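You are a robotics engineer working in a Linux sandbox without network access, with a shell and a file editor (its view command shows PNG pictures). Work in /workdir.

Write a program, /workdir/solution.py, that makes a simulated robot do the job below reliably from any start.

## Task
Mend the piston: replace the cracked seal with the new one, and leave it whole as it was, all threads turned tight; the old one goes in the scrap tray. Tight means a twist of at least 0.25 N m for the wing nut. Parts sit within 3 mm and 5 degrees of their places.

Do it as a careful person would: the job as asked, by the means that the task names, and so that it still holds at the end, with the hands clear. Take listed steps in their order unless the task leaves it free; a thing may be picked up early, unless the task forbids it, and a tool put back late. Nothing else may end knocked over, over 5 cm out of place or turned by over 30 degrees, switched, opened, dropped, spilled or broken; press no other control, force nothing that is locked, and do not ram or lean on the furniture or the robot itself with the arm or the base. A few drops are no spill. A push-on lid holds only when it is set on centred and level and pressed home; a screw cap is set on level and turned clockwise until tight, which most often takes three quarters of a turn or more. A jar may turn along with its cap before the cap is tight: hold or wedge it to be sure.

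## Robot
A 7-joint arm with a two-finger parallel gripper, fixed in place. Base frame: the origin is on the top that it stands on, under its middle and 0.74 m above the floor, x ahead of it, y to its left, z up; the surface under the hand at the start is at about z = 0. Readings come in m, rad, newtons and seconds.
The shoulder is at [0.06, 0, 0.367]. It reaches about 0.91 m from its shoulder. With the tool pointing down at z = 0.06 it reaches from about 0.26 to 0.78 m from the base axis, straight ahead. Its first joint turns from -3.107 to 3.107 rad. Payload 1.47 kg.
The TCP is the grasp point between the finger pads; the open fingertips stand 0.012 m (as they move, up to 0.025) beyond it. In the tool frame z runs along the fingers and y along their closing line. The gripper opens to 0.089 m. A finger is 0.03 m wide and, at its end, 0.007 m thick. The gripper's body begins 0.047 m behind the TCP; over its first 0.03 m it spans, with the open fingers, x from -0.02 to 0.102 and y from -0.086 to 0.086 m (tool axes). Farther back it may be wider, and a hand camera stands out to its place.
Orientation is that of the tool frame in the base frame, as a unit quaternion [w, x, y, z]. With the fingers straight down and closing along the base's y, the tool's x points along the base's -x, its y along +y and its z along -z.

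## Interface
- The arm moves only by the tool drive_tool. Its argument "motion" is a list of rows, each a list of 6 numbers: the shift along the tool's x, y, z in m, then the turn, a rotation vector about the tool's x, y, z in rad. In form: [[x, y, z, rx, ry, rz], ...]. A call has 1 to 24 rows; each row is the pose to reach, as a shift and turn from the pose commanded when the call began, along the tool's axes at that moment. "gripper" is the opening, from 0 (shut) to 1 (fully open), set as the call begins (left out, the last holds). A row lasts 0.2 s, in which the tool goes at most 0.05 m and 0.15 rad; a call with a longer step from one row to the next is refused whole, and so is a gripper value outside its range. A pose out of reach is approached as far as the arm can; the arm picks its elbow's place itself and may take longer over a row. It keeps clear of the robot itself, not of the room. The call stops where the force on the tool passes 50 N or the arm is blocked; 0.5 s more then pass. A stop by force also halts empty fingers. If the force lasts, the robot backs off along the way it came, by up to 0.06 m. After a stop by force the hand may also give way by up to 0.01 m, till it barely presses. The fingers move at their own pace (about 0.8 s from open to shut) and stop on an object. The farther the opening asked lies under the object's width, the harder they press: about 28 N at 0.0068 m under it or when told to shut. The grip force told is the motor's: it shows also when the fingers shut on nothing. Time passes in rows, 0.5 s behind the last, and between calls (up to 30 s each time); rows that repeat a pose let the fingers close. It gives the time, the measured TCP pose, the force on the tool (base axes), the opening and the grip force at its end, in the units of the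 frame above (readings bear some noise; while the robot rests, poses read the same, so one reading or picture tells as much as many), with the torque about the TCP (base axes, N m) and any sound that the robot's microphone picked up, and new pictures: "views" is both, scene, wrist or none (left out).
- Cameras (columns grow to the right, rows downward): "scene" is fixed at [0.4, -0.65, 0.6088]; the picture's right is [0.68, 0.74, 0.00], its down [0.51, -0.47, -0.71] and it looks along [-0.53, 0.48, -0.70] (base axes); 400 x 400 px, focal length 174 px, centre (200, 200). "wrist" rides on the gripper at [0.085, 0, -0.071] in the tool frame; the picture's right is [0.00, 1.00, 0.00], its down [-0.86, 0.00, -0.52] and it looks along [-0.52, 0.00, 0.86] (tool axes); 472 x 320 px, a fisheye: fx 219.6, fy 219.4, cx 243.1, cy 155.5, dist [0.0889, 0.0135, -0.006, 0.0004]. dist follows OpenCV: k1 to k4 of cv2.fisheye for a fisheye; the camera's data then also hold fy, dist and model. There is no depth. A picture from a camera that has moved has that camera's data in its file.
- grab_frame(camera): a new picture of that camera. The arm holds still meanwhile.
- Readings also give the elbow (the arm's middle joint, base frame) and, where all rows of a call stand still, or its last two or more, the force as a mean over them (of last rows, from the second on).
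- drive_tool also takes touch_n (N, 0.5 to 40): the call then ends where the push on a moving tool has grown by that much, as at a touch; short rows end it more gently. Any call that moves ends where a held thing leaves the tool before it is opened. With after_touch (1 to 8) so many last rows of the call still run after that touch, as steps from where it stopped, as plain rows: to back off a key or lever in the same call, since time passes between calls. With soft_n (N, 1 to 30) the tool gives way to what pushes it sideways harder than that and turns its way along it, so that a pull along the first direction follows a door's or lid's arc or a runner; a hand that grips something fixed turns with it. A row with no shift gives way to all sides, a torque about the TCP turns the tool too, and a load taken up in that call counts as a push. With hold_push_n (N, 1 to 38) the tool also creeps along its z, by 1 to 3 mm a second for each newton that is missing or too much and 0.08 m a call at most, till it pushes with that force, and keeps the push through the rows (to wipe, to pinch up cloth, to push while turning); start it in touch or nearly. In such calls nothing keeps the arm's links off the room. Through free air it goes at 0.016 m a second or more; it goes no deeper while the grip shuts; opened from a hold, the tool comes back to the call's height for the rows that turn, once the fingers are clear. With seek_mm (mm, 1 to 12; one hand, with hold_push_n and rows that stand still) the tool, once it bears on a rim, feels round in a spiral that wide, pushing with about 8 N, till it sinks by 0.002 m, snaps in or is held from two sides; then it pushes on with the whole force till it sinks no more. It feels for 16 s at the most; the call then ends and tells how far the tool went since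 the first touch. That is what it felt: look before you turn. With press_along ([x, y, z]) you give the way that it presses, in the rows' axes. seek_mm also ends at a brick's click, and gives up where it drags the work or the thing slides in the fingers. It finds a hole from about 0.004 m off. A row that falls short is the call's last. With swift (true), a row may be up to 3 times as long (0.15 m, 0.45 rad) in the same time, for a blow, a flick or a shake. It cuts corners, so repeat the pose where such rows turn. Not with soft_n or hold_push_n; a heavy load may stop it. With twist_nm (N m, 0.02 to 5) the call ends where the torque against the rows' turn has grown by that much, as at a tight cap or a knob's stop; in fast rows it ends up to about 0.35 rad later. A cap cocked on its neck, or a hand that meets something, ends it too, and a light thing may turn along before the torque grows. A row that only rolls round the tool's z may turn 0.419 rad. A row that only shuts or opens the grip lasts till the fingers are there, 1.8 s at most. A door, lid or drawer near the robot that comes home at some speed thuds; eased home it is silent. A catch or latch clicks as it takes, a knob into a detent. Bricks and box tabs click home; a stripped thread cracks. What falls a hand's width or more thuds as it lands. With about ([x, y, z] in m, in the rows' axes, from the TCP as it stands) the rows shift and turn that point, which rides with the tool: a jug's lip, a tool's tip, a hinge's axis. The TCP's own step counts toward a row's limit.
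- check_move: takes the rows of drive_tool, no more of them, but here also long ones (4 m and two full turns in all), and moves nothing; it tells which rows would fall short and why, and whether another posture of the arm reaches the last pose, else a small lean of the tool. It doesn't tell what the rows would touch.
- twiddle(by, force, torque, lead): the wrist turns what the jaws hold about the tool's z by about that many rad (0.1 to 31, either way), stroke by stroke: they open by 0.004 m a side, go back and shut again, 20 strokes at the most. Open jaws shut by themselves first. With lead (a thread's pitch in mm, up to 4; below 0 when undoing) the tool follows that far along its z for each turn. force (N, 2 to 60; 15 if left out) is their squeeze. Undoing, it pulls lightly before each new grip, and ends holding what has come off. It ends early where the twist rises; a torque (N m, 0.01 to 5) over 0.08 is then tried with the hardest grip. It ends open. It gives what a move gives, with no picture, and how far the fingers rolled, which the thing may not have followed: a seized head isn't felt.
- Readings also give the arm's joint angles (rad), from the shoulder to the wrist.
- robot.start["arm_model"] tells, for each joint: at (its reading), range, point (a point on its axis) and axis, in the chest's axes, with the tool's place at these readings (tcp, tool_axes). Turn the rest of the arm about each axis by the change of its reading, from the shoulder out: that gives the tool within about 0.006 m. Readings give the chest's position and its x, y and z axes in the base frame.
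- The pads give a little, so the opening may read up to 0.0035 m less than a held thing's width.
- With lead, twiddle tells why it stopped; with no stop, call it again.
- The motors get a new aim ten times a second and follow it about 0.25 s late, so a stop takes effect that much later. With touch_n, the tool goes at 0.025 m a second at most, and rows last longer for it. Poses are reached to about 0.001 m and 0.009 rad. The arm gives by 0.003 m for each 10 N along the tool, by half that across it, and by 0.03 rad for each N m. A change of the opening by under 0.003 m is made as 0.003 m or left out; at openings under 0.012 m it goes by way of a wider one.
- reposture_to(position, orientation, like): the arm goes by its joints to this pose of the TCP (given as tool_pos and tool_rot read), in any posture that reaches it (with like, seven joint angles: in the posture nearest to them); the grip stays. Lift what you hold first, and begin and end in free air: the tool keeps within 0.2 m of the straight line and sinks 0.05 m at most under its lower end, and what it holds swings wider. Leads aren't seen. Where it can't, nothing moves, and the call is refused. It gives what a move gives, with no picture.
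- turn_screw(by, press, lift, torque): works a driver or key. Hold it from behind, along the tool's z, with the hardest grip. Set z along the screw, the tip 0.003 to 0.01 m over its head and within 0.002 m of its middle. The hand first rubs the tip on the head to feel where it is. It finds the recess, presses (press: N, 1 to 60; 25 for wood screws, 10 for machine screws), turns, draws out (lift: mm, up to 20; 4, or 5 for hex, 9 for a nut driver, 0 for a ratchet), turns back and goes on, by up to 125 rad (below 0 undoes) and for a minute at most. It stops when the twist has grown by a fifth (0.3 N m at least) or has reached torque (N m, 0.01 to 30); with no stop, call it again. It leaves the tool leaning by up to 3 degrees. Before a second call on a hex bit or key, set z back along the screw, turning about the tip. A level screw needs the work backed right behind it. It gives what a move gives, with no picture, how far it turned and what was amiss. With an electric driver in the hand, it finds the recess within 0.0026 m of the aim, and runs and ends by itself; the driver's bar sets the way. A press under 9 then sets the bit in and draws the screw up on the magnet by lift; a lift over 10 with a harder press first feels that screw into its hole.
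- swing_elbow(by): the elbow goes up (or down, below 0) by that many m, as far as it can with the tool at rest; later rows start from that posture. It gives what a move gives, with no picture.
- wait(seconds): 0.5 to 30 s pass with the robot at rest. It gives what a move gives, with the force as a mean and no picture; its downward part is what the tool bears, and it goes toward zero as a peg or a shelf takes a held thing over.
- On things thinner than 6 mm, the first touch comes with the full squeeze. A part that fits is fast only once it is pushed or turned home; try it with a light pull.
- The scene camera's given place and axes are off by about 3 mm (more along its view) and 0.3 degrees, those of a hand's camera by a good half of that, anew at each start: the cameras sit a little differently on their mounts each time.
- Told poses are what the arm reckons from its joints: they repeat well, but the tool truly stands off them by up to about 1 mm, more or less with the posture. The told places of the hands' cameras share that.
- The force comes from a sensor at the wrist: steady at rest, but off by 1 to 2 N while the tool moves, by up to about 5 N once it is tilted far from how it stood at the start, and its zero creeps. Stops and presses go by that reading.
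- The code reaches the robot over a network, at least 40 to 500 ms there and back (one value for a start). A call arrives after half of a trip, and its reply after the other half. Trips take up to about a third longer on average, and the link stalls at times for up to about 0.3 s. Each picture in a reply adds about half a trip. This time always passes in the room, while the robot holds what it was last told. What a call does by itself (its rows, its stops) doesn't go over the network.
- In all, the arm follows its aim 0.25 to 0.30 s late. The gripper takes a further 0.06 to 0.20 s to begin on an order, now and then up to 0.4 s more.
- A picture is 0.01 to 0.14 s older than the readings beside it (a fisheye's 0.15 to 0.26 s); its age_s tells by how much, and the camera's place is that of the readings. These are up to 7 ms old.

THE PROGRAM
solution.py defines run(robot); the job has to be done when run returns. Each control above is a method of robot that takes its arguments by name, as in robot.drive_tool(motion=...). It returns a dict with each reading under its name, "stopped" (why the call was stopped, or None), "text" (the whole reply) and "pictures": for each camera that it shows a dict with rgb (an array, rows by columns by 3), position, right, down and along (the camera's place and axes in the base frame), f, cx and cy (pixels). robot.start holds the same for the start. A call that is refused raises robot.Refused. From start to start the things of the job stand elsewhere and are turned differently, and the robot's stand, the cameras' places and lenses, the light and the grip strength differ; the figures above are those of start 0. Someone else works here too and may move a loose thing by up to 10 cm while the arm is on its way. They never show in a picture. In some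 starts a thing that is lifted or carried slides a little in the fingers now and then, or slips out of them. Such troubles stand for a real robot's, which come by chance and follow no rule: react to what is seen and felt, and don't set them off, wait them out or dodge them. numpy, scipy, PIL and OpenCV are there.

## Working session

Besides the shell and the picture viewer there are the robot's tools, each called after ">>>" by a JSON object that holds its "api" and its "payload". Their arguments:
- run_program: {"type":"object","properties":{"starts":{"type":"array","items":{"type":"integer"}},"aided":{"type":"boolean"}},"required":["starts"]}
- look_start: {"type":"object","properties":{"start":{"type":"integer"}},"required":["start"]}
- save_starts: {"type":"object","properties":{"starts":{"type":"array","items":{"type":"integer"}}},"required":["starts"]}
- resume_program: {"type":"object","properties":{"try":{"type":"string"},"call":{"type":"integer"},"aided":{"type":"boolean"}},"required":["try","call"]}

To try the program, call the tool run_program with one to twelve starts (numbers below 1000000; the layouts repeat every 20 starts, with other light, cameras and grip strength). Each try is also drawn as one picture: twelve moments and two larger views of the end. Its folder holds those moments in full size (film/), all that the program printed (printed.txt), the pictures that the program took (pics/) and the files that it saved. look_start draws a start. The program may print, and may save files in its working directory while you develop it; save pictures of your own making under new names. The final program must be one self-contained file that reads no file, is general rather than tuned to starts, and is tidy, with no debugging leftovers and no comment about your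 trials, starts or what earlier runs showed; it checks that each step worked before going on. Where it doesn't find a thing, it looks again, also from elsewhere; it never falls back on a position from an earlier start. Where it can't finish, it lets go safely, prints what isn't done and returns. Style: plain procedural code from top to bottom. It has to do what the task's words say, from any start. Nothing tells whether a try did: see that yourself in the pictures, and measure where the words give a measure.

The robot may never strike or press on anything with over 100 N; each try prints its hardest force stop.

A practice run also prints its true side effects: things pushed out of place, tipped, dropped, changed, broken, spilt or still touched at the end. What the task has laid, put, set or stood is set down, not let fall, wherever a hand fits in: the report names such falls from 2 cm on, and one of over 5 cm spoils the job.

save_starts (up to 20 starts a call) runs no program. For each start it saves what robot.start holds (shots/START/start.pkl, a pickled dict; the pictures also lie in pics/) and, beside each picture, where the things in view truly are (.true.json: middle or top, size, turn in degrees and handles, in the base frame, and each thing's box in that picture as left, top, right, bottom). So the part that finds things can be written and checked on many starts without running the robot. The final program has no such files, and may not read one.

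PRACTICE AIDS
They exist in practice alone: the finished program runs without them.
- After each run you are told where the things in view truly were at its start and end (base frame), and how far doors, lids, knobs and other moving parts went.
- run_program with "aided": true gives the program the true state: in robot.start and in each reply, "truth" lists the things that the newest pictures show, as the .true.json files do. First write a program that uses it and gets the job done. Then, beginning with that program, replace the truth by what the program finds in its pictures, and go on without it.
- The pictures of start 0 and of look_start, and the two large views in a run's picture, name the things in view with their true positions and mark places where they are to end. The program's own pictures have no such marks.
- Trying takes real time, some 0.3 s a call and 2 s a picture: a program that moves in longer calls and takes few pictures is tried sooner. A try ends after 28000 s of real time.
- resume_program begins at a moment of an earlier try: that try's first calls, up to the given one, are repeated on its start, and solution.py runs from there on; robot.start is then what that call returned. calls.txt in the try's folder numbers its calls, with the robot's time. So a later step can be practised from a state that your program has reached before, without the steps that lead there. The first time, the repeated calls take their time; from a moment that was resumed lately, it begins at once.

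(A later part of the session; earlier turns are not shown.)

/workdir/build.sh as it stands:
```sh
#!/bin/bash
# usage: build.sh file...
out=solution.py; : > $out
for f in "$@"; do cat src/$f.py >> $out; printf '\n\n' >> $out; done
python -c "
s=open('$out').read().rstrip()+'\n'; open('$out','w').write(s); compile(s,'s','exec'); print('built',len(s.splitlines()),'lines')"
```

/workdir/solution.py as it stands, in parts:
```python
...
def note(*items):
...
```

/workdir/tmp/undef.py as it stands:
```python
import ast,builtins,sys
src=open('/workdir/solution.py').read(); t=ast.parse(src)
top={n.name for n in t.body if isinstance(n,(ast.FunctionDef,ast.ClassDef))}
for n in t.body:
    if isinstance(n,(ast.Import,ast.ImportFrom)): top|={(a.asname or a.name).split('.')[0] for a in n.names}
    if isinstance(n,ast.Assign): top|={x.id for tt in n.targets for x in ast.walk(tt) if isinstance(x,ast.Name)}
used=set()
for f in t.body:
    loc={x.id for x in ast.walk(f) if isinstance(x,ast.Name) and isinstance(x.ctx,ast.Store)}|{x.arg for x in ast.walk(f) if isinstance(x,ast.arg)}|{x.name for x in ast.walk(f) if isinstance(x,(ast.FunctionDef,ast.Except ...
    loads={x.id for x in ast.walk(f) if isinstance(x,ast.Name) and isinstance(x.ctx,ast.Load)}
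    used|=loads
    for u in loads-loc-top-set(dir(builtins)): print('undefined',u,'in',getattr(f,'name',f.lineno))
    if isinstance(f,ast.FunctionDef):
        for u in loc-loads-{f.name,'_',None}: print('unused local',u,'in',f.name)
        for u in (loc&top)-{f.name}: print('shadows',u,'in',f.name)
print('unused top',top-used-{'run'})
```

>>> {"api": "run_program", "payload": {"starts": [60,61,62,63,64,65,66,67,68,69,70,71], "aided": true}}

```text
start 60: the program ran to its end; ended at 808 s after 379 calls; force stops 0; side effects: none; picture: runs/027_start60/film.png
truly, at the start (base frame, m): piston body middle [0.141, -0.354, 0.059], turned 135.0 degrees; seal middle [0.028, -0.36, 0.009], turned -116.0 degrees; spreader middle [0.141, -0.354, 0.082], turned 135.0 degrees; valve weight middle [0.141, -0.354, 0.104], turned 135.0 degrees; wing nut middle [0.141, -0.354, 0.125], turned 135.0 degrees; cracked seal middle [0.141, -0.354, 0.074], turned 135.0 degrees; scrap tray top [0.222, -0.529, 0.004], turned 138.0 degrees; leaflet middle [-0.102, -0.534, 0.133], turned 124.0 degrees
truly, at the end (base frame, m): seal middle [0.141, -0.353, 0.074], turned 19.0 degrees; spreader middle [0.141, -0.354, 0.082], turned -165.0 degrees; valve weight middle [0.142, -0.353, 0.104], turned -165.0 degrees; wing nut middle [0.141, -0.354, 0.125], turned 148.0 degrees; cracked seal middle [0.22, -0.529, 0.013], turned 79.0 degrees; scrap tray top [0.222, -0.529, 0.004], turned 138.0 degrees; scrap tray middle [0.222, -0.529, 0.016], turned 138.0 degrees; leaflet middle [-0.102, -0.534, 0.133], turned 124.0 degrees
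The piston is mended.

start 61: the program ran to its end; ended at 807 s after 391 calls; force stops 0; side effects: none; picture: runs/027_start61/film.png
truly, at the start (base frame, m): piston body middle [0.283, -0.424, 0.059], turned 135.0 degrees; seal middle [0.269, -0.282, 0.009], turned -99.0 degrees; spreader middle [0.283, -0.424, 0.082], turned 135.0 degrees; valve weight middle [0.283, -0.424, 0.104], turned 135.0 degrees; wing nut middle [0.283, -0.424, 0.125], turned 135.0 degrees; cracked seal middle [0.283, -0.424, 0.074], turned 135.0 degrees; scrap tray top [0.459, -0.391, 0.004], turned 96.0 degrees; leaflet middle [0.134, -0.7, 0.133], turned 136.0 degrees; scrap tray middle [0.459, -0.391, 0.016], turned 96.0 degrees
truly, at the end (base frame, m): seal middle [0.282, -0.425, 0.074], turned -39.0 degrees; spreader middle [0.283, -0.425, 0.082], turned 135.0 degrees; valve weight middle [0.283, -0.424, 0.104], turned 135.0 degrees; wing nut middle [0.283, -0.424, 0.125], turned 160.0 degrees; cracked seal middle [0.457, -0.394, 0.013], turned -160.0 degrees; scrap tray top [0.459, -0.391, 0.004], turned 96.0 degrees; scrap tray middle [0.459, -0.391, 0.016], turned 96.0 degrees; frog middle [0.396, -0.142, 0.038], turned 147.0 degrees
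The piston is mended.

start 62: the program ran to its end; ended at 850 s after 383 calls; force stops 0; side effects: none; picture: runs/027_start62/film.png
truly, at the start (base frame, m): piston body middle [0.141, -0.424, 0.059], turned 135.0 degrees; seal middle [0.271, -0.346, 0.009], turned 146.0 degrees; spreader middle [0.141, -0.424, 0.082], turned 135.0 degrees; valve weight middle [0.141, -0.424, 0.104], turned 135.0 degrees; wing nut middle [0.141, -0.424, 0.125], turned 135.0 degrees; cracked seal middle [0.141, -0.424, 0.074], turned 135.0 degrees; scrap tray top [0.127, -0.572, 0.004], turned 128.0 degrees; frog middle [0.255, -0.141, 0.038], turned 147.0 degrees
truly, at the end (base frame, m): seal middle [0.142, -0.425, 0.074], turned 130.0 degrees; spreader middle [0.142, -0.425, 0.082], turned 135.0 degrees; valve weight middle [0.142, -0.425, 0.104], turned 134.0 degrees; wing nut middle [0.141, -0.424, 0.125], turned 146.0 degrees; cracked seal middle [0.123, -0.57, 0.013], turned -111.0 degrees; scrap tray top [0.127, -0.572, 0.004], turned 128.0 degrees; scrap tray middle [0.127, -0.572, 0.016], turned 128.0 degrees; leaflet middle [-0.065, -0.69, 0.133], turned 143.0 degrees
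The piston is mended.

start 63: the program ran to its end; ended at 956 s after 455 calls; force stops 0; side effects: none; picture: runs/027_start63/film.png
truly, at the start (base frame, m): seal middle [0.251, 0.235, 0.009], turned -157.0 degrees; spreader middle [0.45, 0.1, 0.082], turned -180.0 degrees; valve weight middle [0.45, 0.1, 0.104], turned -180.0 degrees; wing nut middle [0.45, 0.1, 0.125], turned -180.0 degrees; cracked seal middle [0.45, 0.1, 0.074], turned -180.0 degrees; scrap tray top [0.648, 0.149, 0.004], turned 173.0 degrees; frog middle [0.33, 0.38, 0.038], turned -168.0 degrees
truly, at the end (base frame, m): seal middle [0.45, 0.099, 0.074], turned -173.0 degrees; spreader middle [0.451, 0.1, 0.082], turned 118.0 degrees; valve weight middle [0.45, 0.1, 0.104], turned 178.0 degrees; wing nut middle [0.45, 0.1, 0.125], turned 57.0 degrees; cracked seal middle [0.647, 0.149, 0.013], turned -112.0 degrees; scrap tray top [0.648, 0.149, 0.004], turned 173.0 degrees; leaflet middle [0.384, -0.147, 0.133], turned -169.0 degrees; scrap tray middle [0.648, 0.149, 0.016], turned 173.0 degrees
Setback: the part slipped out of the fingers.
Setback: the part slipped out of the fingers.
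The piston is mended.

start 64: the program ran to its end; ended at 1096 s after 454 calls; force stops 0; side effects: none; picture: runs/027_start64/film.png
truly, at the start (base frame, m): piston body middle [0.35, -0.2, 0.059], turned -180.0 degrees; seal middle [0.221, -0.255, 0.009], turned 176.0 degrees; spreader middle [0.35, -0.2, 0.082], turned -180.0 degrees; valve weight middle [0.35, -0.2, 0.104], turned -180.0 degrees; wing nut middle [0.35, -0.2, 0.125], turned -180.0 degrees; cracked seal middle [0.35, -0.2, 0.074], turned -180.0 degrees; scrap tray top [0.512, -0.25, 0.004], turned 153.0 degrees; leaflet middle [0.36, -0.494, 0.133], turned 173.0 degrees
truly, at the end (base frame, m): seal middle [0.349, -0.2, 0.074], turned 146.0 degrees; spreader middle [0.349, -0.2, 0.082], turned 119.0 degrees; valve weight middle [0.349, -0.2, 0.104], turned 175.0 degrees; wing nut middle [0.35, -0.2, 0.125], turned -171.0 degrees; cracked seal middle [0.507, -0.251, 0.013], turned 94.0 degrees; scrap tray top [0.512, -0.25, 0.004], turned 153.0 degrees; scrap tray middle [0.512, -0.25, 0.016], turned 153.0 degrees; leaflet middle [0.36, -0.494, 0.133], turned 173.0 degrees
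Setback: the part slipped out of the fingers.
Setback: the wing nut is not where it was.
The piston is mended.

start 65: the program ran to its end; ended at 910 s after 414 calls; force stops 0; side effects: none; picture: runs/027_start65/film.png
truly, at the start (base frame, m): seal middle [0.078, -0.275, 0.009], turned -29.0 degrees; spreader middle [0.177, -0.248, 0.082], turned 135.0 degrees; valve weight middle [0.177, -0.248, 0.104], turned 135.0 degrees; wing nut middle [0.177, -0.248, 0.125], turned 135.0 degrees; cracked seal middle [0.177, -0.248, 0.074], turned 135.0 degrees; scrap tray top [0.289, -0.399, 0.004], turned 131.0 degrees; leaflet middle [0.038, -0.536, 0.133], turned 150.0 degrees; scrap tray middle [0.289, -0.399, 0.016], turned 131.0 degrees
truly, at the end (base frame, m): seal middle [0.177, -0.248, 0.074], turned 16.0 degrees; spreader middle [0.177, -0.247, 0.082], turned 72.0 degrees; valve weight middle [0.177, -0.248, 0.104], turned 135.0 degrees; wing nut middle [0.177, -0.248, 0.125], turned 162.0 degrees; cracked seal middle [0.288, -0.402, 0.013], turned 57.0 degrees; scrap tray top [0.289, -0.399, 0.004], turned 131.0 degrees; scrap tray middle [0.289, -0.399, 0.016], turned 131.0 degrees; leaflet middle [0.038, -0.536, 0.133], turned 150.0 degrees
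Setback: the part slipped out of the fingers.
The piston is mended.

start 66: the program ran to its end; ended at 982 s after 450 calls; force stops 0; side effects: none; picture: runs/027_start66/film.png
truly, at the start (base frame, m): piston body middle [0.177, -0.389, 0.059], turned 135.0 degrees; seal middle [0.285, -0.313, 0.009], turned 106.0 degrees; spreader middle [0.177, -0.389, 0.082], turned 135.0 degrees; valve weight middle [0.177, -0.389, 0.104], turned 135.0 degrees; wing nut middle [0.177, -0.389, 0.125], turned 135.0 degrees; cracked seal middle [0.177, -0.389, 0.074], turned 135.0 degrees; scrap tray top [0.407, -0.412, 0.004], turned 165.0 degrees; frog middle [0.29, -0.106, 0.038], turned 147.0 degrees
truly, at the end (base frame, m): seal middle [0.177, -0.39, 0.074], turned 29.0 degrees; spreader middle [0.177, -0.389, 0.082], turned 134.0 degrees; valve weight middle [0.177, -0.389, 0.104], turned 134.0 degrees; wing nut middle [0.177, -0.389, 0.125], turned 151.0 degrees; cracked seal middle [0.404, -0.414, 0.013], turned 104.0 degrees; scrap tray top [0.407, -0.412, 0.004], turned 165.0 degrees; leaflet middle [0.055, -0.566, 0.133], turned 139.0 degrees; scrap tray middle [0.407, -0.412, 0.016], turned 165.0 degrees
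The piston is mended.

start 67: the program ran to its end; ended at 1298 s after 623 calls; force stops 0; side effects: none; picture: runs/027_start67/film.png
truly, at the start (base frame, m): piston body middle [0.141, -0.495, 0.059], turned 135.0 degrees; seal middle [0.068, -0.439, 0.009], turned 66.0 degrees; spreader middle [0.141, -0.495, 0.082], turned 135.0 degrees; valve weight middle [0.141, -0.495, 0.104], turned 135.0 degrees; wing nut middle [0.141, -0.495, 0.125], turned 135.0 degrees; cracked seal middle [0.141, -0.495, 0.074], turned 135.0 degrees; scrap tray top [0.316, -0.634, 0.004], turned 121.0 degrees; leaflet middle [-0.028, -0.685, 0.133], turned 131.0 degrees
truly, at the end (base frame, m): seal middle [0.14, -0.495, 0.074], turned -144.0 degrees; spreader middle [0.142, -0.495, 0.082], turned 134.0 degrees; valve weight middle [0.141, -0.495, 0.104], turned -150.0 degrees; wing nut middle [0.141, -0.495, 0.125], turned 144.0 degrees; cracked seal middle [0.312, -0.632, 0.013], turned 61.0 degrees; scrap tray top [0.316, -0.634, 0.004], turned 121.0 degrees; frog middle [0.255, -0.212, 0.038], turned 147.0 degrees; leaflet middle [-0.028, -0.685, 0.133], turned 131.0 degrees
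Setback: the part slipped out of the fingers.
Setback: the part slipped out of the fingers.
Setback: the part slipped out of the fingers.
Setback: the part slipped out of the fingers.
Setback: the part slipped out of the fingers.
Setback: the part slipped out of the fingers.
Setback: the part slipped out of the fingers.
The piston is mended.

start 68: the program ran to its end; ended at 1013 s after 434 calls; force stops 0; side effects: none; picture: runs/027_start68/film.png
truly, at the start (base frame, m): piston body middle [0.106, -0.389, 0.059], turned 135.0 degrees; seal middle [0.006, -0.303, 0.009], turned 1.0 degrees; spreader middle [0.106, -0.389, 0.082], turned 135.0 degrees; valve weight middle [0.106, -0.389, 0.104], turned 135.0 degrees; wing nut middle [0.106, -0.389, 0.125], turned 135.0 degrees; cracked seal middle [0.106, -0.389, 0.074], turned 135.0 degrees; scrap tray top [0.296, -0.428, 0.004], turned 110.0 degrees; leaflet middle [-0.046, -0.637, 0.133], turned 144.0 degrees
truly, at the end (base frame, m): seal middle [0.106, -0.388, 0.074], turned -14.0 degrees; spreader middle [0.106, -0.389, 0.082], turned -165.0 degrees; valve weight middle [0.106, -0.389, 0.104], turned 134.0 degrees; wing nut middle [0.106, -0.389, 0.125], turned 140.0 degrees; cracked seal middle [0.295, -0.43, 0.013], turned -115.0 degrees; scrap tray top [0.296, -0.428, 0.004], turned 110.0 degrees; leaflet middle [-0.046, -0.637, 0.133], turned 144.0 degrees; scrap tray middle [0.296, -0.428, 0.016], turned 110.0 degrees
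Setback: the wing nut is not where it was.
The piston is mended.

start 69: the program ran to its end; ended at 1003 s after 469 calls; force stops 0; side effects: none; picture: runs/027_start69/film.png
truly, at the start (base frame, m): piston body middle [0.106, -0.389, 0.059], turned 135.0 degrees; seal middle [0.274, -0.403, 0.009], turned -117.0 degrees; spreader middle [0.106, -0.389, 0.082], turned 135.0 degrees; valve weight middle [0.106, -0.389, 0.104], turned 135.0 degrees; wing nut middle [0.106, -0.389, 0.125], turned 135.0 degrees; cracked seal middle [0.106, -0.389, 0.074], turned 135.0 degrees; scrap tray top [0.338, -0.538, 0.004], turned 151.0 degrees; frog middle [0.219, -0.106, 0.038], turned 147.0 degrees
truly, at the end (base frame, m): seal middle [0.107, -0.389, 0.074], turned -152.0 degrees; spreader middle [0.106, -0.389, 0.082], turned -171.0 degrees; valve weight middle [0.106, -0.389, 0.104], turned -158.0 degrees; wing nut middle [0.106, -0.389, 0.125], turned -43.0 degrees; cracked seal middle [0.335, -0.537, 0.013], turned 105.0 degrees; scrap tray top [0.338, -0.538, 0.004], turned 151.0 degrees; leaflet middle [-0.1, -0.616, 0.133], turned 138.0 degrees
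Setback: the wing nut is not where it was.
The piston is mended.

start 70: the program ran to its end; ended at 917 s after 419 calls; force stops 0; side effects: none; picture: runs/027_start70/film.png
truly, at the start (base frame, m): seal middle [0.029, -0.305, 0.009], turned 84.0 degrees; spreader middle [0.071, -0.424, 0.082], turned 135.0 degrees; valve weight middle [0.071, -0.424, 0.104], turned 135.0 degrees; wing nut middle [0.071, -0.424, 0.125], turned 135.0 degrees; cracked seal middle [0.071, -0.424, 0.074], turned 135.0 degrees; scrap tray top [0.244, -0.624, 0.004], turned 107.0 degrees; scrap tray middle [0.244, -0.624, 0.016], turned 107.0 degrees
truly, at the end (base frame, m): seal middle [0.071, -0.423, 0.074], turned 98.0 degrees; spreader middle [0.071, -0.424, 0.082], turned 134.0 degrees; valve weight middle [0.07, -0.424, 0.104], turned 138.0 degrees; wing nut middle [0.071, -0.424, 0.125], turned 132.0 degrees; cracked seal middle [0.241, -0.624, 0.013], turned -119.0 degrees; scrap tray top [0.244, -0.624, 0.004], turned 107.0 degrees; leaflet middle [-0.18, -0.575, 0.133], turned 151.0 degrees
Setback: the wing nut is not where it was.
The piston is mended.

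start 71: the program ran to its end; ended at 829 s after 392 calls; force stops 0; side effects: none; picture: runs/027_start71/film.png
truly, at the start (base frame, m): piston body middle [0.283, -0.424, 0.059], turned 135.0 degrees; seal middle [0.27, -0.304, 0.009], turned -53.0 degrees; spreader middle [0.283, -0.424, 0.082], turned 135.0 degrees; valve weight middle [0.283, -0.424, 0.104], turned 135.0 degrees; wing nut middle [0.283, -0.424, 0.125], turned 135.0 degrees; cracked seal middle [0.283, -0.424, 0.074], turned 135.0 degrees; scrap tray top [0.476, -0.564, 0.004], turned 147.0 degrees; leaflet middle [0.135, -0.649, 0.133], turned 141.0 degrees
truly, at the end (base frame, m): seal middle [0.283, -0.424, 0.074], turned 20.0 degrees; spreader middle [0.283, -0.424, 0.082], turned 133.0 degrees; valve weight middle [0.284, -0.424, 0.104], turned 73.0 degrees; wing nut middle [0.283, -0.424, 0.125], turned -20.0 degrees; cracked seal middle [0.474, -0.562, 0.013], turned 72.0 degrees; scrap tray top [0.476, -0.564, 0.004], turned 147.0 degrees; leaflet middle [0.135, -0.649, 0.133], turned 141.0 degrees; frog middle [0.396, -0.142, 0.038], turned 147.0 degrees
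The piston is mended.
```

```bash
cd /workdir && cat tmp/brief.py; grep -n "SETBACK\|=====\|left the tool" runs/027_start67/log.txt | cut -c1-220
```

```text
import sys,re
run,pat,n=sys.argv[1],sys.argv[2],int(sys.argv[3]) if len(sys.argv)>3 else 80
L=open(f'/workdir/runs/{run}/log.txt').read().split('\n'); out=[]; on=False; call=0; last={}
rec=[]
def flush():
    global rec
    if rec:
        b=max(rec,key=lambda r:r[0]); out.append(f'  rec[{len(rec)}] '+b[1]); rec=[]
for l in L:
    m=re.match(r'\s+#(\d+)',l)
    if m: call=int(m.group(1))
    if not on and (re.search(pat,l) if not pat.isdigit() else call>=int(pat)): on=True
    if not on: continue
    if m:
        if 'stopped' in l and 'TOUCH' not in l or 'out of reach' in l: flush(); out.append(l.strip()[:190])
        continue
    if l.startswith('recognise'):
        try: rec.append((float(l.split()[-2]),re.sub(r'\s+',' ',l[10:])[:90]))
        except: pass
        continue
    flush()
    if l.startswith(('spots','check','do up','spot tray','probe')): continue
    if 'truth' in l:
        mm=re.match(r'\s+truth (.*?) \[(.*?)\] (\S+) (\S+)',l); c=[float(x) for x in mm.group(2).split(',')]
        if c[2]>0.035 and mm.group(1) not in('leaflet','piston body'): continue
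        l=f'    T {mm.group(1)} {c} y{float(mm.group(3)):.0f} t{mm.group(4)}'
    l=re.sub(r' +',' ',l)[:130]
    if not out or out[-1].split(' @')[0]!=l: out.append(l+f' @{call}')
print('\n'.join(out[:n]))
48:===== lay_aside wing nut
142:===== lay_aside valve weight
165:===== lay_aside spreader
188:===== scrap cracked seal
237:===== fit_on seal
284:===== fit_on spreader
296:   #217 drive 477.1 [  37.  -329.9  184.9] y90 l0 0.0 [0.1, 0.5, 0.0] 0.01 heard: thud stopped in row 5: the held thing left the tool; the commanded pose is now the measured one
298:SETBACK the part slipped out of the fingers
341:   #250 drive 542.1 [  32.8 -333.6  167.1] y91 l0 0.0 [0.1, 0.2, -0.3] 0.01 stopped in row 5: the held thing left the tool; the commanded pose is now the measured one
343:SETBACK the part slipped out of the fingers
417:===== fit_on valve weight
429:   #308 drive 655.1 [ 140.3 -344.6  138.3] y45 l0 0.0 [0.1, 0.9, -0.2] 0.02 stopped in row 5: the held thing left the tool; the commanded pose is now the measured one
431:SETBACK the part slipped out of the fingers
500:===== screw_on wing nut
512:   #363 drive 760.7 [ 231.4 -419.4  185.4] y91 l0 0.0 [0.1, 0.6, -0.1] 0.01 heard: thud stopped in row 6: the held thing left the tool; the commanded pose is now the measured one
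514:SETBACK the part slipped out of the fingers
578:   #407 drive 843.9 [ 250.4 -348.7  135.9] y-166 l60 0.0 [0.6, 0.4, -0.9] 0.0 stopped in row 5: the held thing left the tool; the commanded pose is now the measured one
580:SETBACK the part slipped out of the fingers
622:   #440 drive 904.8 [ 231.8 -348.6   74. ] y-171 l60 0.0 [0.4, 0.5, -0.5] -0.03 stopped in row 2: the held thing left the tool; the commanded pose is now the measured one
624:SETBACK the part slipped out of the fingers
666:   #471 drive 961.6 [ 231.1 -347.5   26. ] y175 l0 0.0199 [0.1, 0.7, -0.6] 0.01 stopped in row 1: the held thing left the tool; the commanded pose is now the measured one
668:SETBACK the part slipped out of the fingers
838:===== scrap cracked seal
```

```bash
cd /workdir && for s in 63 64 65 68 69 70; do echo == $s; grep -n "SETBACK\|=====\|left the tool" runs/027_start$s/log.txt | cut -c1-160 | grep -B2 "SETBACK"; done
```

```text
== 63
49:===== lay_aside wing nut
140:   #123 drive 293.0 [448.6 219.4  63.1] y-135 l0 0.0 [-0.5, 0.2, 0.1] -0.01 stopped in row 4: the held thing left the tool; the commanded pose is now the me
142:SETBACK the part slipped out of the fingers
--
420:===== screw_on wing nut
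432:   #304 drive 633.5 [422.6 237.7 149.2] y159 l0 0.0096 [-1.1, -0.1, 0.0] -0.01 stopped in row 5: the held thing left the tool; the commanded pose is now the
434:SETBACK the part slipped out of the fingers
== 64
359:===== screw_on wing nut
371:   #259 drive 623.9 [348.7 -78.7 116.5] y134 l0 0.0 [0.3, 0.1, -0.2] 0.02 stopped in row 4: the held thing left the tool; the commanded pose is now the meas
373:SETBACK the part slipped out of the fingers
411:SETBACK the wing nut is not where it was
== 65
140:===== lay_aside valve weight
152:   #128 drive 297.5 [ 371.4 -263.    69. ] y135 l0 0.0 [-0.1, 0.3, 0.2] 0.01 stopped in row 4: the held thing left the tool; the commanded pose is now the m
154:SETBACK the part slipped out of the fingers
== 68
334:===== fit_on valve weight
372:===== screw_on wing nut
380:SETBACK the wing nut is not where it was
== 69
359:===== fit_on valve weight
413:===== screw_on wing nut
421:SETBACK the wing nut is not where it was
== 70
332:===== fit_on valve weight
371:===== screw_on wing nut
379:SETBACK the wing nut is not where it was
```

```bash
cd /workdir && python tmp/brief.py 027_start67 "===== fit_on spreader" 130
```

```text
===== fit_on spreader @209
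grip spreader 0.0376 0.0240 True [0. 0. 0.] @209
  rec[1] spreader 0 [ 36.5 -330.2 0. ] 119.8748 0.6504 0.5425
grip spreader 0.0379 0.0240 True [0. 0. 0.] @212
#217 drive 477.1 [  37.  -329.9  184.9] y90 l0 0.0 [0.1, 0.5, 0.0] 0.01 heard: thud stopped in row 5: the held thing left the tool; the commanded pose is now the measured one
 T spreader [0.032, -0.334, 0.013] y121 t0 @217
SETBACK the part slipped out of the fingers @217
  rec[1] spreader 0 [ 141.8 -495.1 82. ] 8.4542 0.1752 0.0475
  rec[3] spreader 0 [ 3.180e+01 -3.343e+02 3.000e-01] 1.4512 0.6492 0.6603
grip spreader 0.0567 0.0240 True [0. 0. 0.] @240
  rec[1] spreader 0 [ 32. -334.4 0. ] 0.7942 0.6737 0.5552
grip spreader 0.0565 0.0240 True [0. 0. 0.] @245
#250 drive 542.1 [  32.8 -333.6  167.1] y91 l0 0.0 [0.1, 0.2, -0.3] 0.01 stopped in row 5: the held thing left the tool; the commanded pose is now the measured one
 T spreader [0.034, -0.339, 0.013] y121 t0 @250
SETBACK the part slipped out of the fingers @250
  rec[1] spreader 0 [ 141.4 -495.1 81.5] 8.2358 0.2035 0.0505
  rec[3] spreader 0 [ 33.5 -339. 0.9] 1.0469 0.6923 0.6621
grip spreader 0.0549 0.0240 True [0. 0. 0.] @274
  rec[1] spreader 0 [ 33.7 -338.9 0. ] 0.9866 0.6744 0.5634
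grip spreader 0.0548 0.0240 True [0. 0. 0.] @279
seated spreader [ 0.8 -0.3 69.5] [0.3, 0.7, 0.2] @293
  rec[1] spreader 0 [ 142.1 -495. 69.4] 15.1311 0.5652 0.3193
===== fit_on valve weight @300
grip valve weight 0.0266 0.0260 True [0. 0. 0.] @300
  rec[1] valve weight 0 [ 140.9 -345.5 0. ] 149.7056 0.5689 0.3882
grip valve weight 0.0270 0.0260 True [0. 0. 0.] @303
#308 drive 655.1 [ 140.3 -344.6  138.3] y45 l0 0.0 [0.1, 0.9, -0.2] 0.02 stopped in row 5: the held thing left the tool; the commanded pose is now the measured one
 T valve weight [0.147, -0.354, 0.009] y150 t0 @308
SETBACK the part slipped out of the fingers @308
  rec[1] valve weight 0 [ 142. -495.2 94.1] 0.0000 0.2257 0.0069
  rec[3] valve weight 0 [ 146.7 -354. 0.6] 0.0000 0.5951 0.6067
grip valve weight 0.0288 0.0260 True [0. 0. 0.] @332
  rec[1] valve weight 0 [ 146.9 -353.7 0. ] 0.0000 0.5567 0.3839
grip valve weight 0.0284 0.0260 True [0. 0. 0.] @335
seated valve weight [ 0.2 -0.5 95.3] [0.1, 0.6, 0.3] @348
  rec[1] valve weight 0 [ 141.4 -495.2 95.2] 0.0000 0.4623 0.4862
===== screw_on wing nut @355
grip wing nut 0.0288 0.0212 True [0. 0. 0.] @355
  rec[1] wing nut 0 [ 232. -419.8 0. ] -89.6745 0.6915 0.2611
grip wing nut 0.0288 0.0212 True [0. 0. 0.] @358
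#363 drive 760.7 [ 231.4 -419.4  185.4] y91 l0 0.0 [0.1, 0.6, -0.1] 0.01 heard: thud stopped in row 6: the held thing left the tool; the commanded pose is now the measured one
 T wing nut [0.26, -0.495, 0.01] y-76 t98 @363
SETBACK the part slipped out of the fingers @363
  rec[1] wing nut 0 [ 141.2 -494.7 110.7] -88.8504 0.1387 0.0043
  rec[4] wing nut 96 [ 2.568e+02 -4.947e+02 1.000e-01] -165.6472 0.5146 0.3250
grip wing nut 0.0065 0.0510 True [0. 0. 0.] @383
  rec[1] wing nut 96 [ 257. -495. 0.] -164.1452 0.4483 0.3126
grip wing nut 0.0066 0.0510 True [0. 0. 0.] @386
 T wing nut [0.264, -0.345, 0.017] y-75 t98 @395
 T wing nut [0.263, -0.345, 0.01] y-75 t98 @396
set down wing nut [ 261.3 -345.6 -0. ] @396
grip wing nut 0.0390 0.0510 True [0. 0. 0.] @398
  rec[1] wing nut 96 [ 261. -346.8 0. ] -165.3735 0.4998 0.2582
#407 drive 843.9 [ 250.4 -348.7  135.9] y-166 l60 0.0 [0.6, 0.4, -0.9] 0.0 stopped in row 5: the held thing left the tool; the commanded pose is now the measured one
 T wing nut [0.245, -0.346, 0.01] y-83 t98 @407
SETBACK the part slipped out of the fingers @407
  rec[1] wing nut 0 [ 141.7 -495.5 123.8] 49.0239 0.1335 0.0069
  rec[4] wing nut 96 [ 2.424e+02 -3.461e+02 2.000e-01] -171.5145 0.4021 0.3391
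grip wing nut 0.0395 0.0510 True [0. 0. 0.] @432
  rec[1] wing nut 96 [ 242.3 -346.4 0. ] -171.2046 0.4487 0.2762
#440 drive 904.8 [ 231.8 -348.6   74. ] y-171 l60 0.0 [0.4, 0.5, -0.5] -0.03 stopped in row 2: the held thing left the tool; the commanded pose is now the measured one
 T wing nut [0.234, -0.348, 0.01] y-96 t98 @440
SETBACK the part slipped out of the fingers @440
  rec[1] wing nut 0 [ 141.9 -495.4 123.9] 73.7578 0.1532 0.0202
  rec[4] wing nut 96 [ 230.3 -348.6 -0.4] 173.6912 0.4027 0.3922
grip wing nut 0.0404 0.0510 True [0. 0. 0.] @465
  rec[1] wing nut 96 [ 231. -347.9 0. ] 174.6063 0.3639 0.2317
grip wing nut 0.0398 0.0510 True [0. 0. 0.] @468
#471 drive 961.6 [ 231.1 -347.5   26. ] y175 l0 0.0199 [0.1, 0.7, -0.6] 0.01 stopped in row 1: the held thing left the tool; the commanded pose is now the measured one
 T wing nut [0.243, -0.349, 0.022] y-152 t63 @471
SETBACK the part slipped out of the fingers @471
 T wing nut [0.263, -0.351, 0.013] y-156 t0 @472
  rec[1] wing nut 0 [ 142. -495.4 124.1] -55.8895 0.1247 0.0082
  rec[4] wing nut 0 [ 263.3 -350.9 0.6] 24.1217 0.6883 0.4249
grip wing nut 0.0481 0.0212 True [0. 0. 0.] @494
  rec[1] wing nut 0 [ 263.8 -350.8 0. ] 24.3719 0.6729 0.3455
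grip wing nut 0.0481 0.0212 True [0. 0. 0.] @497
#572 drive 1223.6 [ 140.9 -494.6  140.4] y160 l0 0.0211 [0.0, 0.8, -0.4] -0.06 stopped in row 5: the torque grew by the amount asked; the commanded pose is now the measured one
tight [0.0, 0.12, 0.15, 0.11, 0.12, 0.1, 0.13, 0.14, 0.1, 0.18, 0.19, 0.2, 0.21, 0.27, 0.31, 0.35, 0.35, 0.33, 0.4, 0.38, 0.46, 0. @598
  rec[1] wing nut 0 [ 141.7 -495. 111.9] -36.0142 0.6535 0.2033
===== scrap cracked seal @606
  rec[3] cracked seal 0 [ 313. -632.3 3.8] 0.0000 0.4523 0.3849
cpu 74.8023 @623
 @623
```

```bash
cd /workdir && for s in 68 69 70; do echo == $s; python tmp/brief.py 027_start$s "===== screw_on" 16; grep "truth wing nut" runs/027_start$s/log.txt | tail -22 | head -8| cut -c1-100; done; python tmp/brief.py 027_start64 "===== screw_on" 30
```

```text
== 68
===== screw_on wing nut @260
grip wing nut 0.0242 0.0212 True [0. 0. 0.] @260
 T wing nut [0.198, -0.353, 0.013] y107 t0 @262
  rec[1] wing nut 0 [ 180.7 -301.5 0. ] -69.3545 0.1382 0.0027
SETBACK the wing nut is not where it was @263
  rec[1] wing nut 0 [ 105.9 -389.8 110. ] -29.9562 0.1789 0.0155
  rec[4] wing nut 0 [ 1.983e+02 -3.529e+02 -2.000e-01] -73.0083 0.6632 0.4478
grip wing nut 0.0143 0.0212 False [-11. 1. 0.] @284
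  rec[1] wing nut 0 [ 198.3 -353.1 0. ] -72.9802 0.6599 0.2809
grip wing nut 0.0141 0.0212 False [-11. 1. 0.] @287
 T wing nut [-0.014, -0.284, 0.019] y95 t0 @296
 T wing nut [-0.014, -0.284, 0.013] y95 t0 @297
set down wing nut [ -14.3 -284.7 -0. ] @297
grip wing nut 0.0507 0.0212 True [0. 0. 0.] @299
  rec[1] wing nut 0 [ -14.3 -284.6 0. ] -85.0991 0.6696 0.3027
grip wing nut 0.0507 0.0212 True [0. 0. 0.] @303
      truth wing nut [0.106, -0.389, 0.138] 178.0000 0 [ 0.1 -0.4 15.9]
      truth wing nut [0.106, -0.389, 0.134] 178.0000 0 [-0.1  0.1 15.6]
      truth wing nut [0.106, -0.389, 0.17] 178.0000 0 [-0.6  0.  15.3]
      truth wing nut [0.181, -0.299, 0.17] 105.0000 0 [-0.3  0.5 15. ]
      truth wing nut [0.18, -0.3, 0.048] 105.0000 0 [-0.4  0.2 14.9]
      truth wing nut [0.181, -0.299, 0.02] 105.0000 0 [-0.2 -0.3 15. ]
      truth wing nut [0.181, -0.299, 0.013] 105.0000 0 [-0.  -0.3 14.6]
      truth wing nut [0.198, -0.353, 0.013] 107.0000 0 
== 69
===== screw_on wing nut @295
grip wing nut 0.0282 0.0212 True [0. 0. 0.] @295
 T wing nut [0.203, -0.379, 0.013] y85 t0 @297
  rec[1] wing nut 0 [ 203.1 -309. 0. ] -9.3795 0.0376 0.0025
SETBACK the wing nut is not where it was @298
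  rec[1] wing nut 0 [ 106.8 -389.1 110.8] -53.4763 0.1443 0.0029
  rec[4] wing nut 0 [ 2.034e+02 -3.789e+02 1.000e-01] 85.6858 0.5061 0.3697
grip wing nut 0.0287 0.0510 False [ 1. 11. -0.] @319
  rec[1] wing nut 0 [ 203.8 -378.6 0. ] 85.6774 0.5903 0.2611
grip wing nut 0.0292 0.0510 False [ 1. 11. -0.] @322
 T wing nut [0.196, -0.315, 0.02] y75 t2 @331
 T wing nut [0.196, -0.315, 0.013] y75 t1 @332
set down wing nut [ 196.2 -314.3 0. ] @332
grip wing nut 0.0379 0.0212 True [0. 0. 0.] @334
  rec[1] wing nut 0 [ 196.1 -314.6 0. ] 74.5633 0.6302 0.4570
grip wing nut 0.0387 0.0212 True [0. 0. 0.] @338
      truth wing nut [0.106, -0.389, 0.138] 177.0000 0 [-0.9  0.1 16.2]
      truth wing nut [0.106, -0.389, 0.134] 177.0000 0 [-0.7 -0.1 15.8]
      truth wing nut [0.107, -0.389, 0.17] 177.0000 0 [ 0.2  0.4 15.5]
      truth wing nut [0.196, -0.314, 0.17] 90.0000 0 [ 0.9  0.2 14.7]
      truth wing nut [0.196, -0.314, 0.048] 90.0000 0 [ 1.  -0.1 14.5]
      truth wing nut [0.196, -0.315, 0.021] 90.0000 1 [ 1.  -0.2 14.8]
      truth wing nut [0.196, -0.315, 0.013] 90.0000 0 [ 0.3  0.  14.8]
      truth wing nut [0.203, -0.379, 0.013] 85.0000 0 
== 70
===== screw_on wing nut @262
grip wing nut 0.0273 0.0212 True [0. 0. 0.] @262
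 T wing nut [0.215, -0.407, 0.013] y85 t0 @265
  rec[1] wing nut 0 [ 164.4 -349.8 0. ] -45.3279 0.0131 0.0029
SETBACK the wing nut is not where it was @265
  rec[1] wing nut 0 [ 71.2 -424.4 123.4] -59.8467 0.0991 0.0089
  rec[4] wing nut 0 [ 2.151e+02 -4.078e+02 2.000e-01] 84.6400 0.4220 0.4108
grip wing nut 0.0315 0.0212 True [0. 0. 0.] @286
  rec[1] wing nut 0 [ 214.9 -407.5 0. ] 84.8899 0.5367 0.4333
grip wing nut 0.0313 0.0212 True [0. 0. 0.] @289
#364 drive 840.6 [  71.1 -424.5  140.4] y156 l0 0.0213 [0.1, 0.0, 0.0] -0.08 stopped in row 4: the torque grew by the amount asked; the commanded pose is now the measured one
tight [0.0, 0.1, 0.13, 0.12, 0.11, 0.12, 0.11, 0.11, 0.13, 0.14, 0.15, 0.18, 0.2, 0.22, 0.18, 0.25, 0.29, 0.38, 0.3, 0.34, 0.42, 0 @394
  rec[1] wing nut 0 [ 71.3 -424.3 111.8] -48.0452 0.4983 0.2772
===== scrap cracked seal @402
  rec[3] cracked seal 0 [ 241.9 -623.8 3. ] 0.0000 0.3077 0.6360
cpu 31.6789 @419
      truth wing nut [0.071, -0.424, 0.139] 173.0000 0 [-0.  -0.2 15.4]
      truth wing nut [0.071, -0.424, 0.134] 173.0000 0 [ 0.2 -0.3 15.6]
      truth wing nut [0.07, -0.425, 0.168] 173.0000 0 [-0.9  0.  17.4]
      truth wing nut [0.161, -0.348, 0.168] 91.0000 0 [-0.3 -0.1 17.4]
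      truth wing nut [0.162, -0.349, 0.045] 90.0000 0 [-0.3 -0.  17.6]
      truth wing nut [0.161, -0.349, 0.02] 91.0000 1 [-0.4  0.2 17.5]
      truth wing nut [0.161, -0.35, 0.013] 91.0000 0 [-0.1  0.3 17.3]
      truth wing nut [0.215, -0.407, 0.013] 85.0000 0 
===== screw_on wing nut @251
grip wing nut 0.0331 0.0212 True [0. 0. 0.] @251
  rec[1] wing nut 0 [350. -79.4 0. ] -45.5474 0.6171 0.2938
grip wing nut 0.0320 0.0212 True [0. 0. 0.] @254
#259 drive 623.9 [348.7 -78.7 116.5] y134 l0 0.0 [0.3, 0.1, -0.2] 0.02 stopped in row 4: the held thing left the tool; the commanded pose is now the measured one
 T wing nut [0.353, -0.077, 0.013] y130 t0 @259
SETBACK the part slipped out of the fingers @259
  rec[1] wing nut 0 [ 349.7 -199.3 110.2] 73.4061 0.1402 0.0159
  rec[4] wing nut 0 [ 3.521e+02 -7.720e+01 3.000e-01] -49.8998 0.5742 0.4854
grip wing nut 0.0288 0.0212 True [0. 0. 0.] @281
 T wing nut [0.351, -0.077, 0.013] y130 t0 @283
 T wing nut [0.289, -0.077, 0.013] y132 t0 @284
  rec[1] wing nut 0 [359.6 -82.4 0. ] -52.5314 0.0763 0.0026
SETBACK the wing nut is not where it was @284
  rec[1] wing nut 0 [ 349.8 -199.8 110.1] -45.7149 0.1328 0.0039
  rec[4] wing nut 0 [287.9 -77.4 0.7] -47.7310 0.5561 0.5221
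grip wing nut 0.0248 0.0212 False [ 5. 10. -0.] @306
  rec[1] wing nut 0 [288.8 -76.7 0. ] -47.4735 0.5933 0.4155
grip wing nut 0.0263 0.0212 False [ 5. 10. -0.] @309
 T wing nut [0.351, -0.079, 0.021] y-170 t0 @318
 T wing nut [0.351, -0.08, 0.013] y-170 t0 @319
set down wing nut [350. -79.3 -0.5] @319
grip wing nut 0.0075 0.0212 True [0. 0. 0.] @321
  rec[1] wing nut 0 [350.2 -79. 0. ] 9.8792 0.5687 0.2304
grip wing nut 0.0077 0.0212 True [0. 0. 0.] @325
#400 drive 1009.6 [ 349.9 -199.4  140. ] y-149 l0 0.0212 [0.2, 0.4, -0.3] -0.08 stopped in row 3: the torque grew by the amount asked; the commanded pose is now the measured one
tight [0.0, 0.13, 0.16, 0.16, 0.16, 0.16, 0.15, 0.13, 0.15, 0.18, 0.16, 0.19, 0.18, 0.24, 0.26, 0.31, 0.32, 0.26, 0.36, 0.34, 0.42 @430
  rec[1] wing nut 0 [ 349.9 -199.6 112.2] 8.7171 0.6101 0.2461
===== scrap cracked seal @436
  rec[3] cracked seal 0 [ 506.1 -250.2 2.7] 0.0000 0.3852 0.4256
```

```bash
cd /workdir && cat > final.sh <<'EOF'
#!/bin/bash
./build.sh 05_head 10_shapes 20_fit 30_find 35_room 40_motion 45_search 50_handle 60_nut 70_job
python - <<'PY'
import re
s=open('/workdir/solution.py').read()
s=''.join(l for l in s.splitlines(True) if not re.match(r'\s*note\(',l))
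assert 'note(' not in s
compile(s,'s','exec'); open('/workdir/solution.py','w').write(s); print('final',len(s.splitlines()),'lines')
PY
python tmp/undef.py
EOF
chmod +x final.sh && ./final.sh && awk 'length>120 {print FILENAME": "FNR": "length": "$0}' solution.py | cut -c14-
```

```text
built 1386 lines
final 1369 lines
unused local job in turning_grip
unused top set()
207: 122:     return SimpleNamespace(points=np.array([at((out + t * along) * half, height) for out, along in sides for t in steps]),
319: 121:         hit |= shape.wings[row, np.minimum(np.round(np.abs(x) / CELL), 159).astype(int)] & (np.abs(y) < WING_HALF - CELL)
349: 125:     return np.linalg.norm(sample(view.smooth, pixels + 0.7 * normals) - sample(view.smooth, pixels - 0.7 * normals), axis=-1)
407: 121:     """Try the poses, each shifted over a level grid, and fit the most promising; returns the best pose and its match."""
447: 121:     """Which pixels show bare table, lit or shaded: not coloured, pale or black, and not among sharp edges like print."""
493: 122:     pose, match = best_fit(whole_piston(), [(spot, spin(yaw)) for yaw in np.arange(12) * np.pi / 12], views, mount, 0.014,
514: 124:     pose, match = best_fit(rim, [pose for _, pose in guesses[:6]], views, mount, 0.002, [0.004, 0.004, 0, 0, 0, 0.1], 0.002)
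538: 124:     """Look for the part in these stances within span of the places; returns whether it is there, and notes how it rests."""
543: 123:         pose, match = best_fit(stance, [(place, spin(yaw + turn)) for place in places for turn in turns], views, job.mount,
576: 124:     """All that stands on the table, as columns (x, y, height). A thing of unknown kind counts as taller the wider it is."""
581: 130:         columns += [placed(job.block, make_rim(half, top).points) for half, top in ((BLOCK_HALF, BLOCK_TOP), (LUG_HALF, LUG_TOP))]
652: 121:         count = int(max(np.linalg.norm(pose[0] - here) / step, (abs(turn) + np.linalg.norm(lean_end - lean)) / 0.14)) + 1
772: 131:         views = look_from(job, [hover(pose[0], roll, z) for roll, z in ((-2.2, 0.21), (-0.75, 0.185), (0.75, 0.21), (2.2, 0.185))])
775: 130:             pose, mount, match = fit(whole_piston(), pose, views, mount, [0.005, 0.005, 0, 0, 0, 0.1] + [0.002] * 3 + [0.003] * 3,
813: 121:     """Look closely at a spot from two sides, if there is room to; returns whether the part lies there, and notes how."""
820: 123:     beside_others = any(other.pose is not None and apart(other.pose[0], spot) < 0.04 for other in vars(job.parts).values())
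878: 125:         leanings = list(product((0.0,) if part is job.parts.nut and stance.tilt else (0.0, 0.2, -0.2), (0.0, 0.006, -0.006)))
941: 123:     return max(yaws + yaw_in_hand(part), key=lambda yaw: ease(things, hand_for(part, point, yaw), part.held_width + 0.012))
982: 122:     if not recognise(job, part, [part.stance], [part.pose[0]], [look(job)], 0.006, yaw=yaw_of(part.pose), strictness=0.8):
1117: 121:     """Feel the held part onto the rod: its end is tapered, so the search circles the spot where the part sank lowest."""
1214: 127:         ran = turn_nut(job, roll_now(job) - STROKE_END, step=0.14 if nut.pose[0][2] > nut.seat + PITCH else 0.06, twist_nm=0.1)
1236: 126:         if seal is not part and seal.pose is not None and not on_rod(job, seal) and apart(part.pose[0], seal.pose[0]) < 0.025:
1287: 121:         yaw = roomiest_yaw(job, part, at(job.rod, part.seat), yaws_for(job.rod, job.rod_yaw - yaw_in_hand(part), period))
1298: 121:         grasp_on_rod(job, part, grip_pose(part.stance, part.pose[0], roll_at(job.rod, job.last_roll), part.stance.width))
1345: 126:     job = SimpleNamespace(robot=robot, reading=start, parts=parts, mount=np.zeros(6), covered=None, last_roll=0.0, pinches=[],
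```

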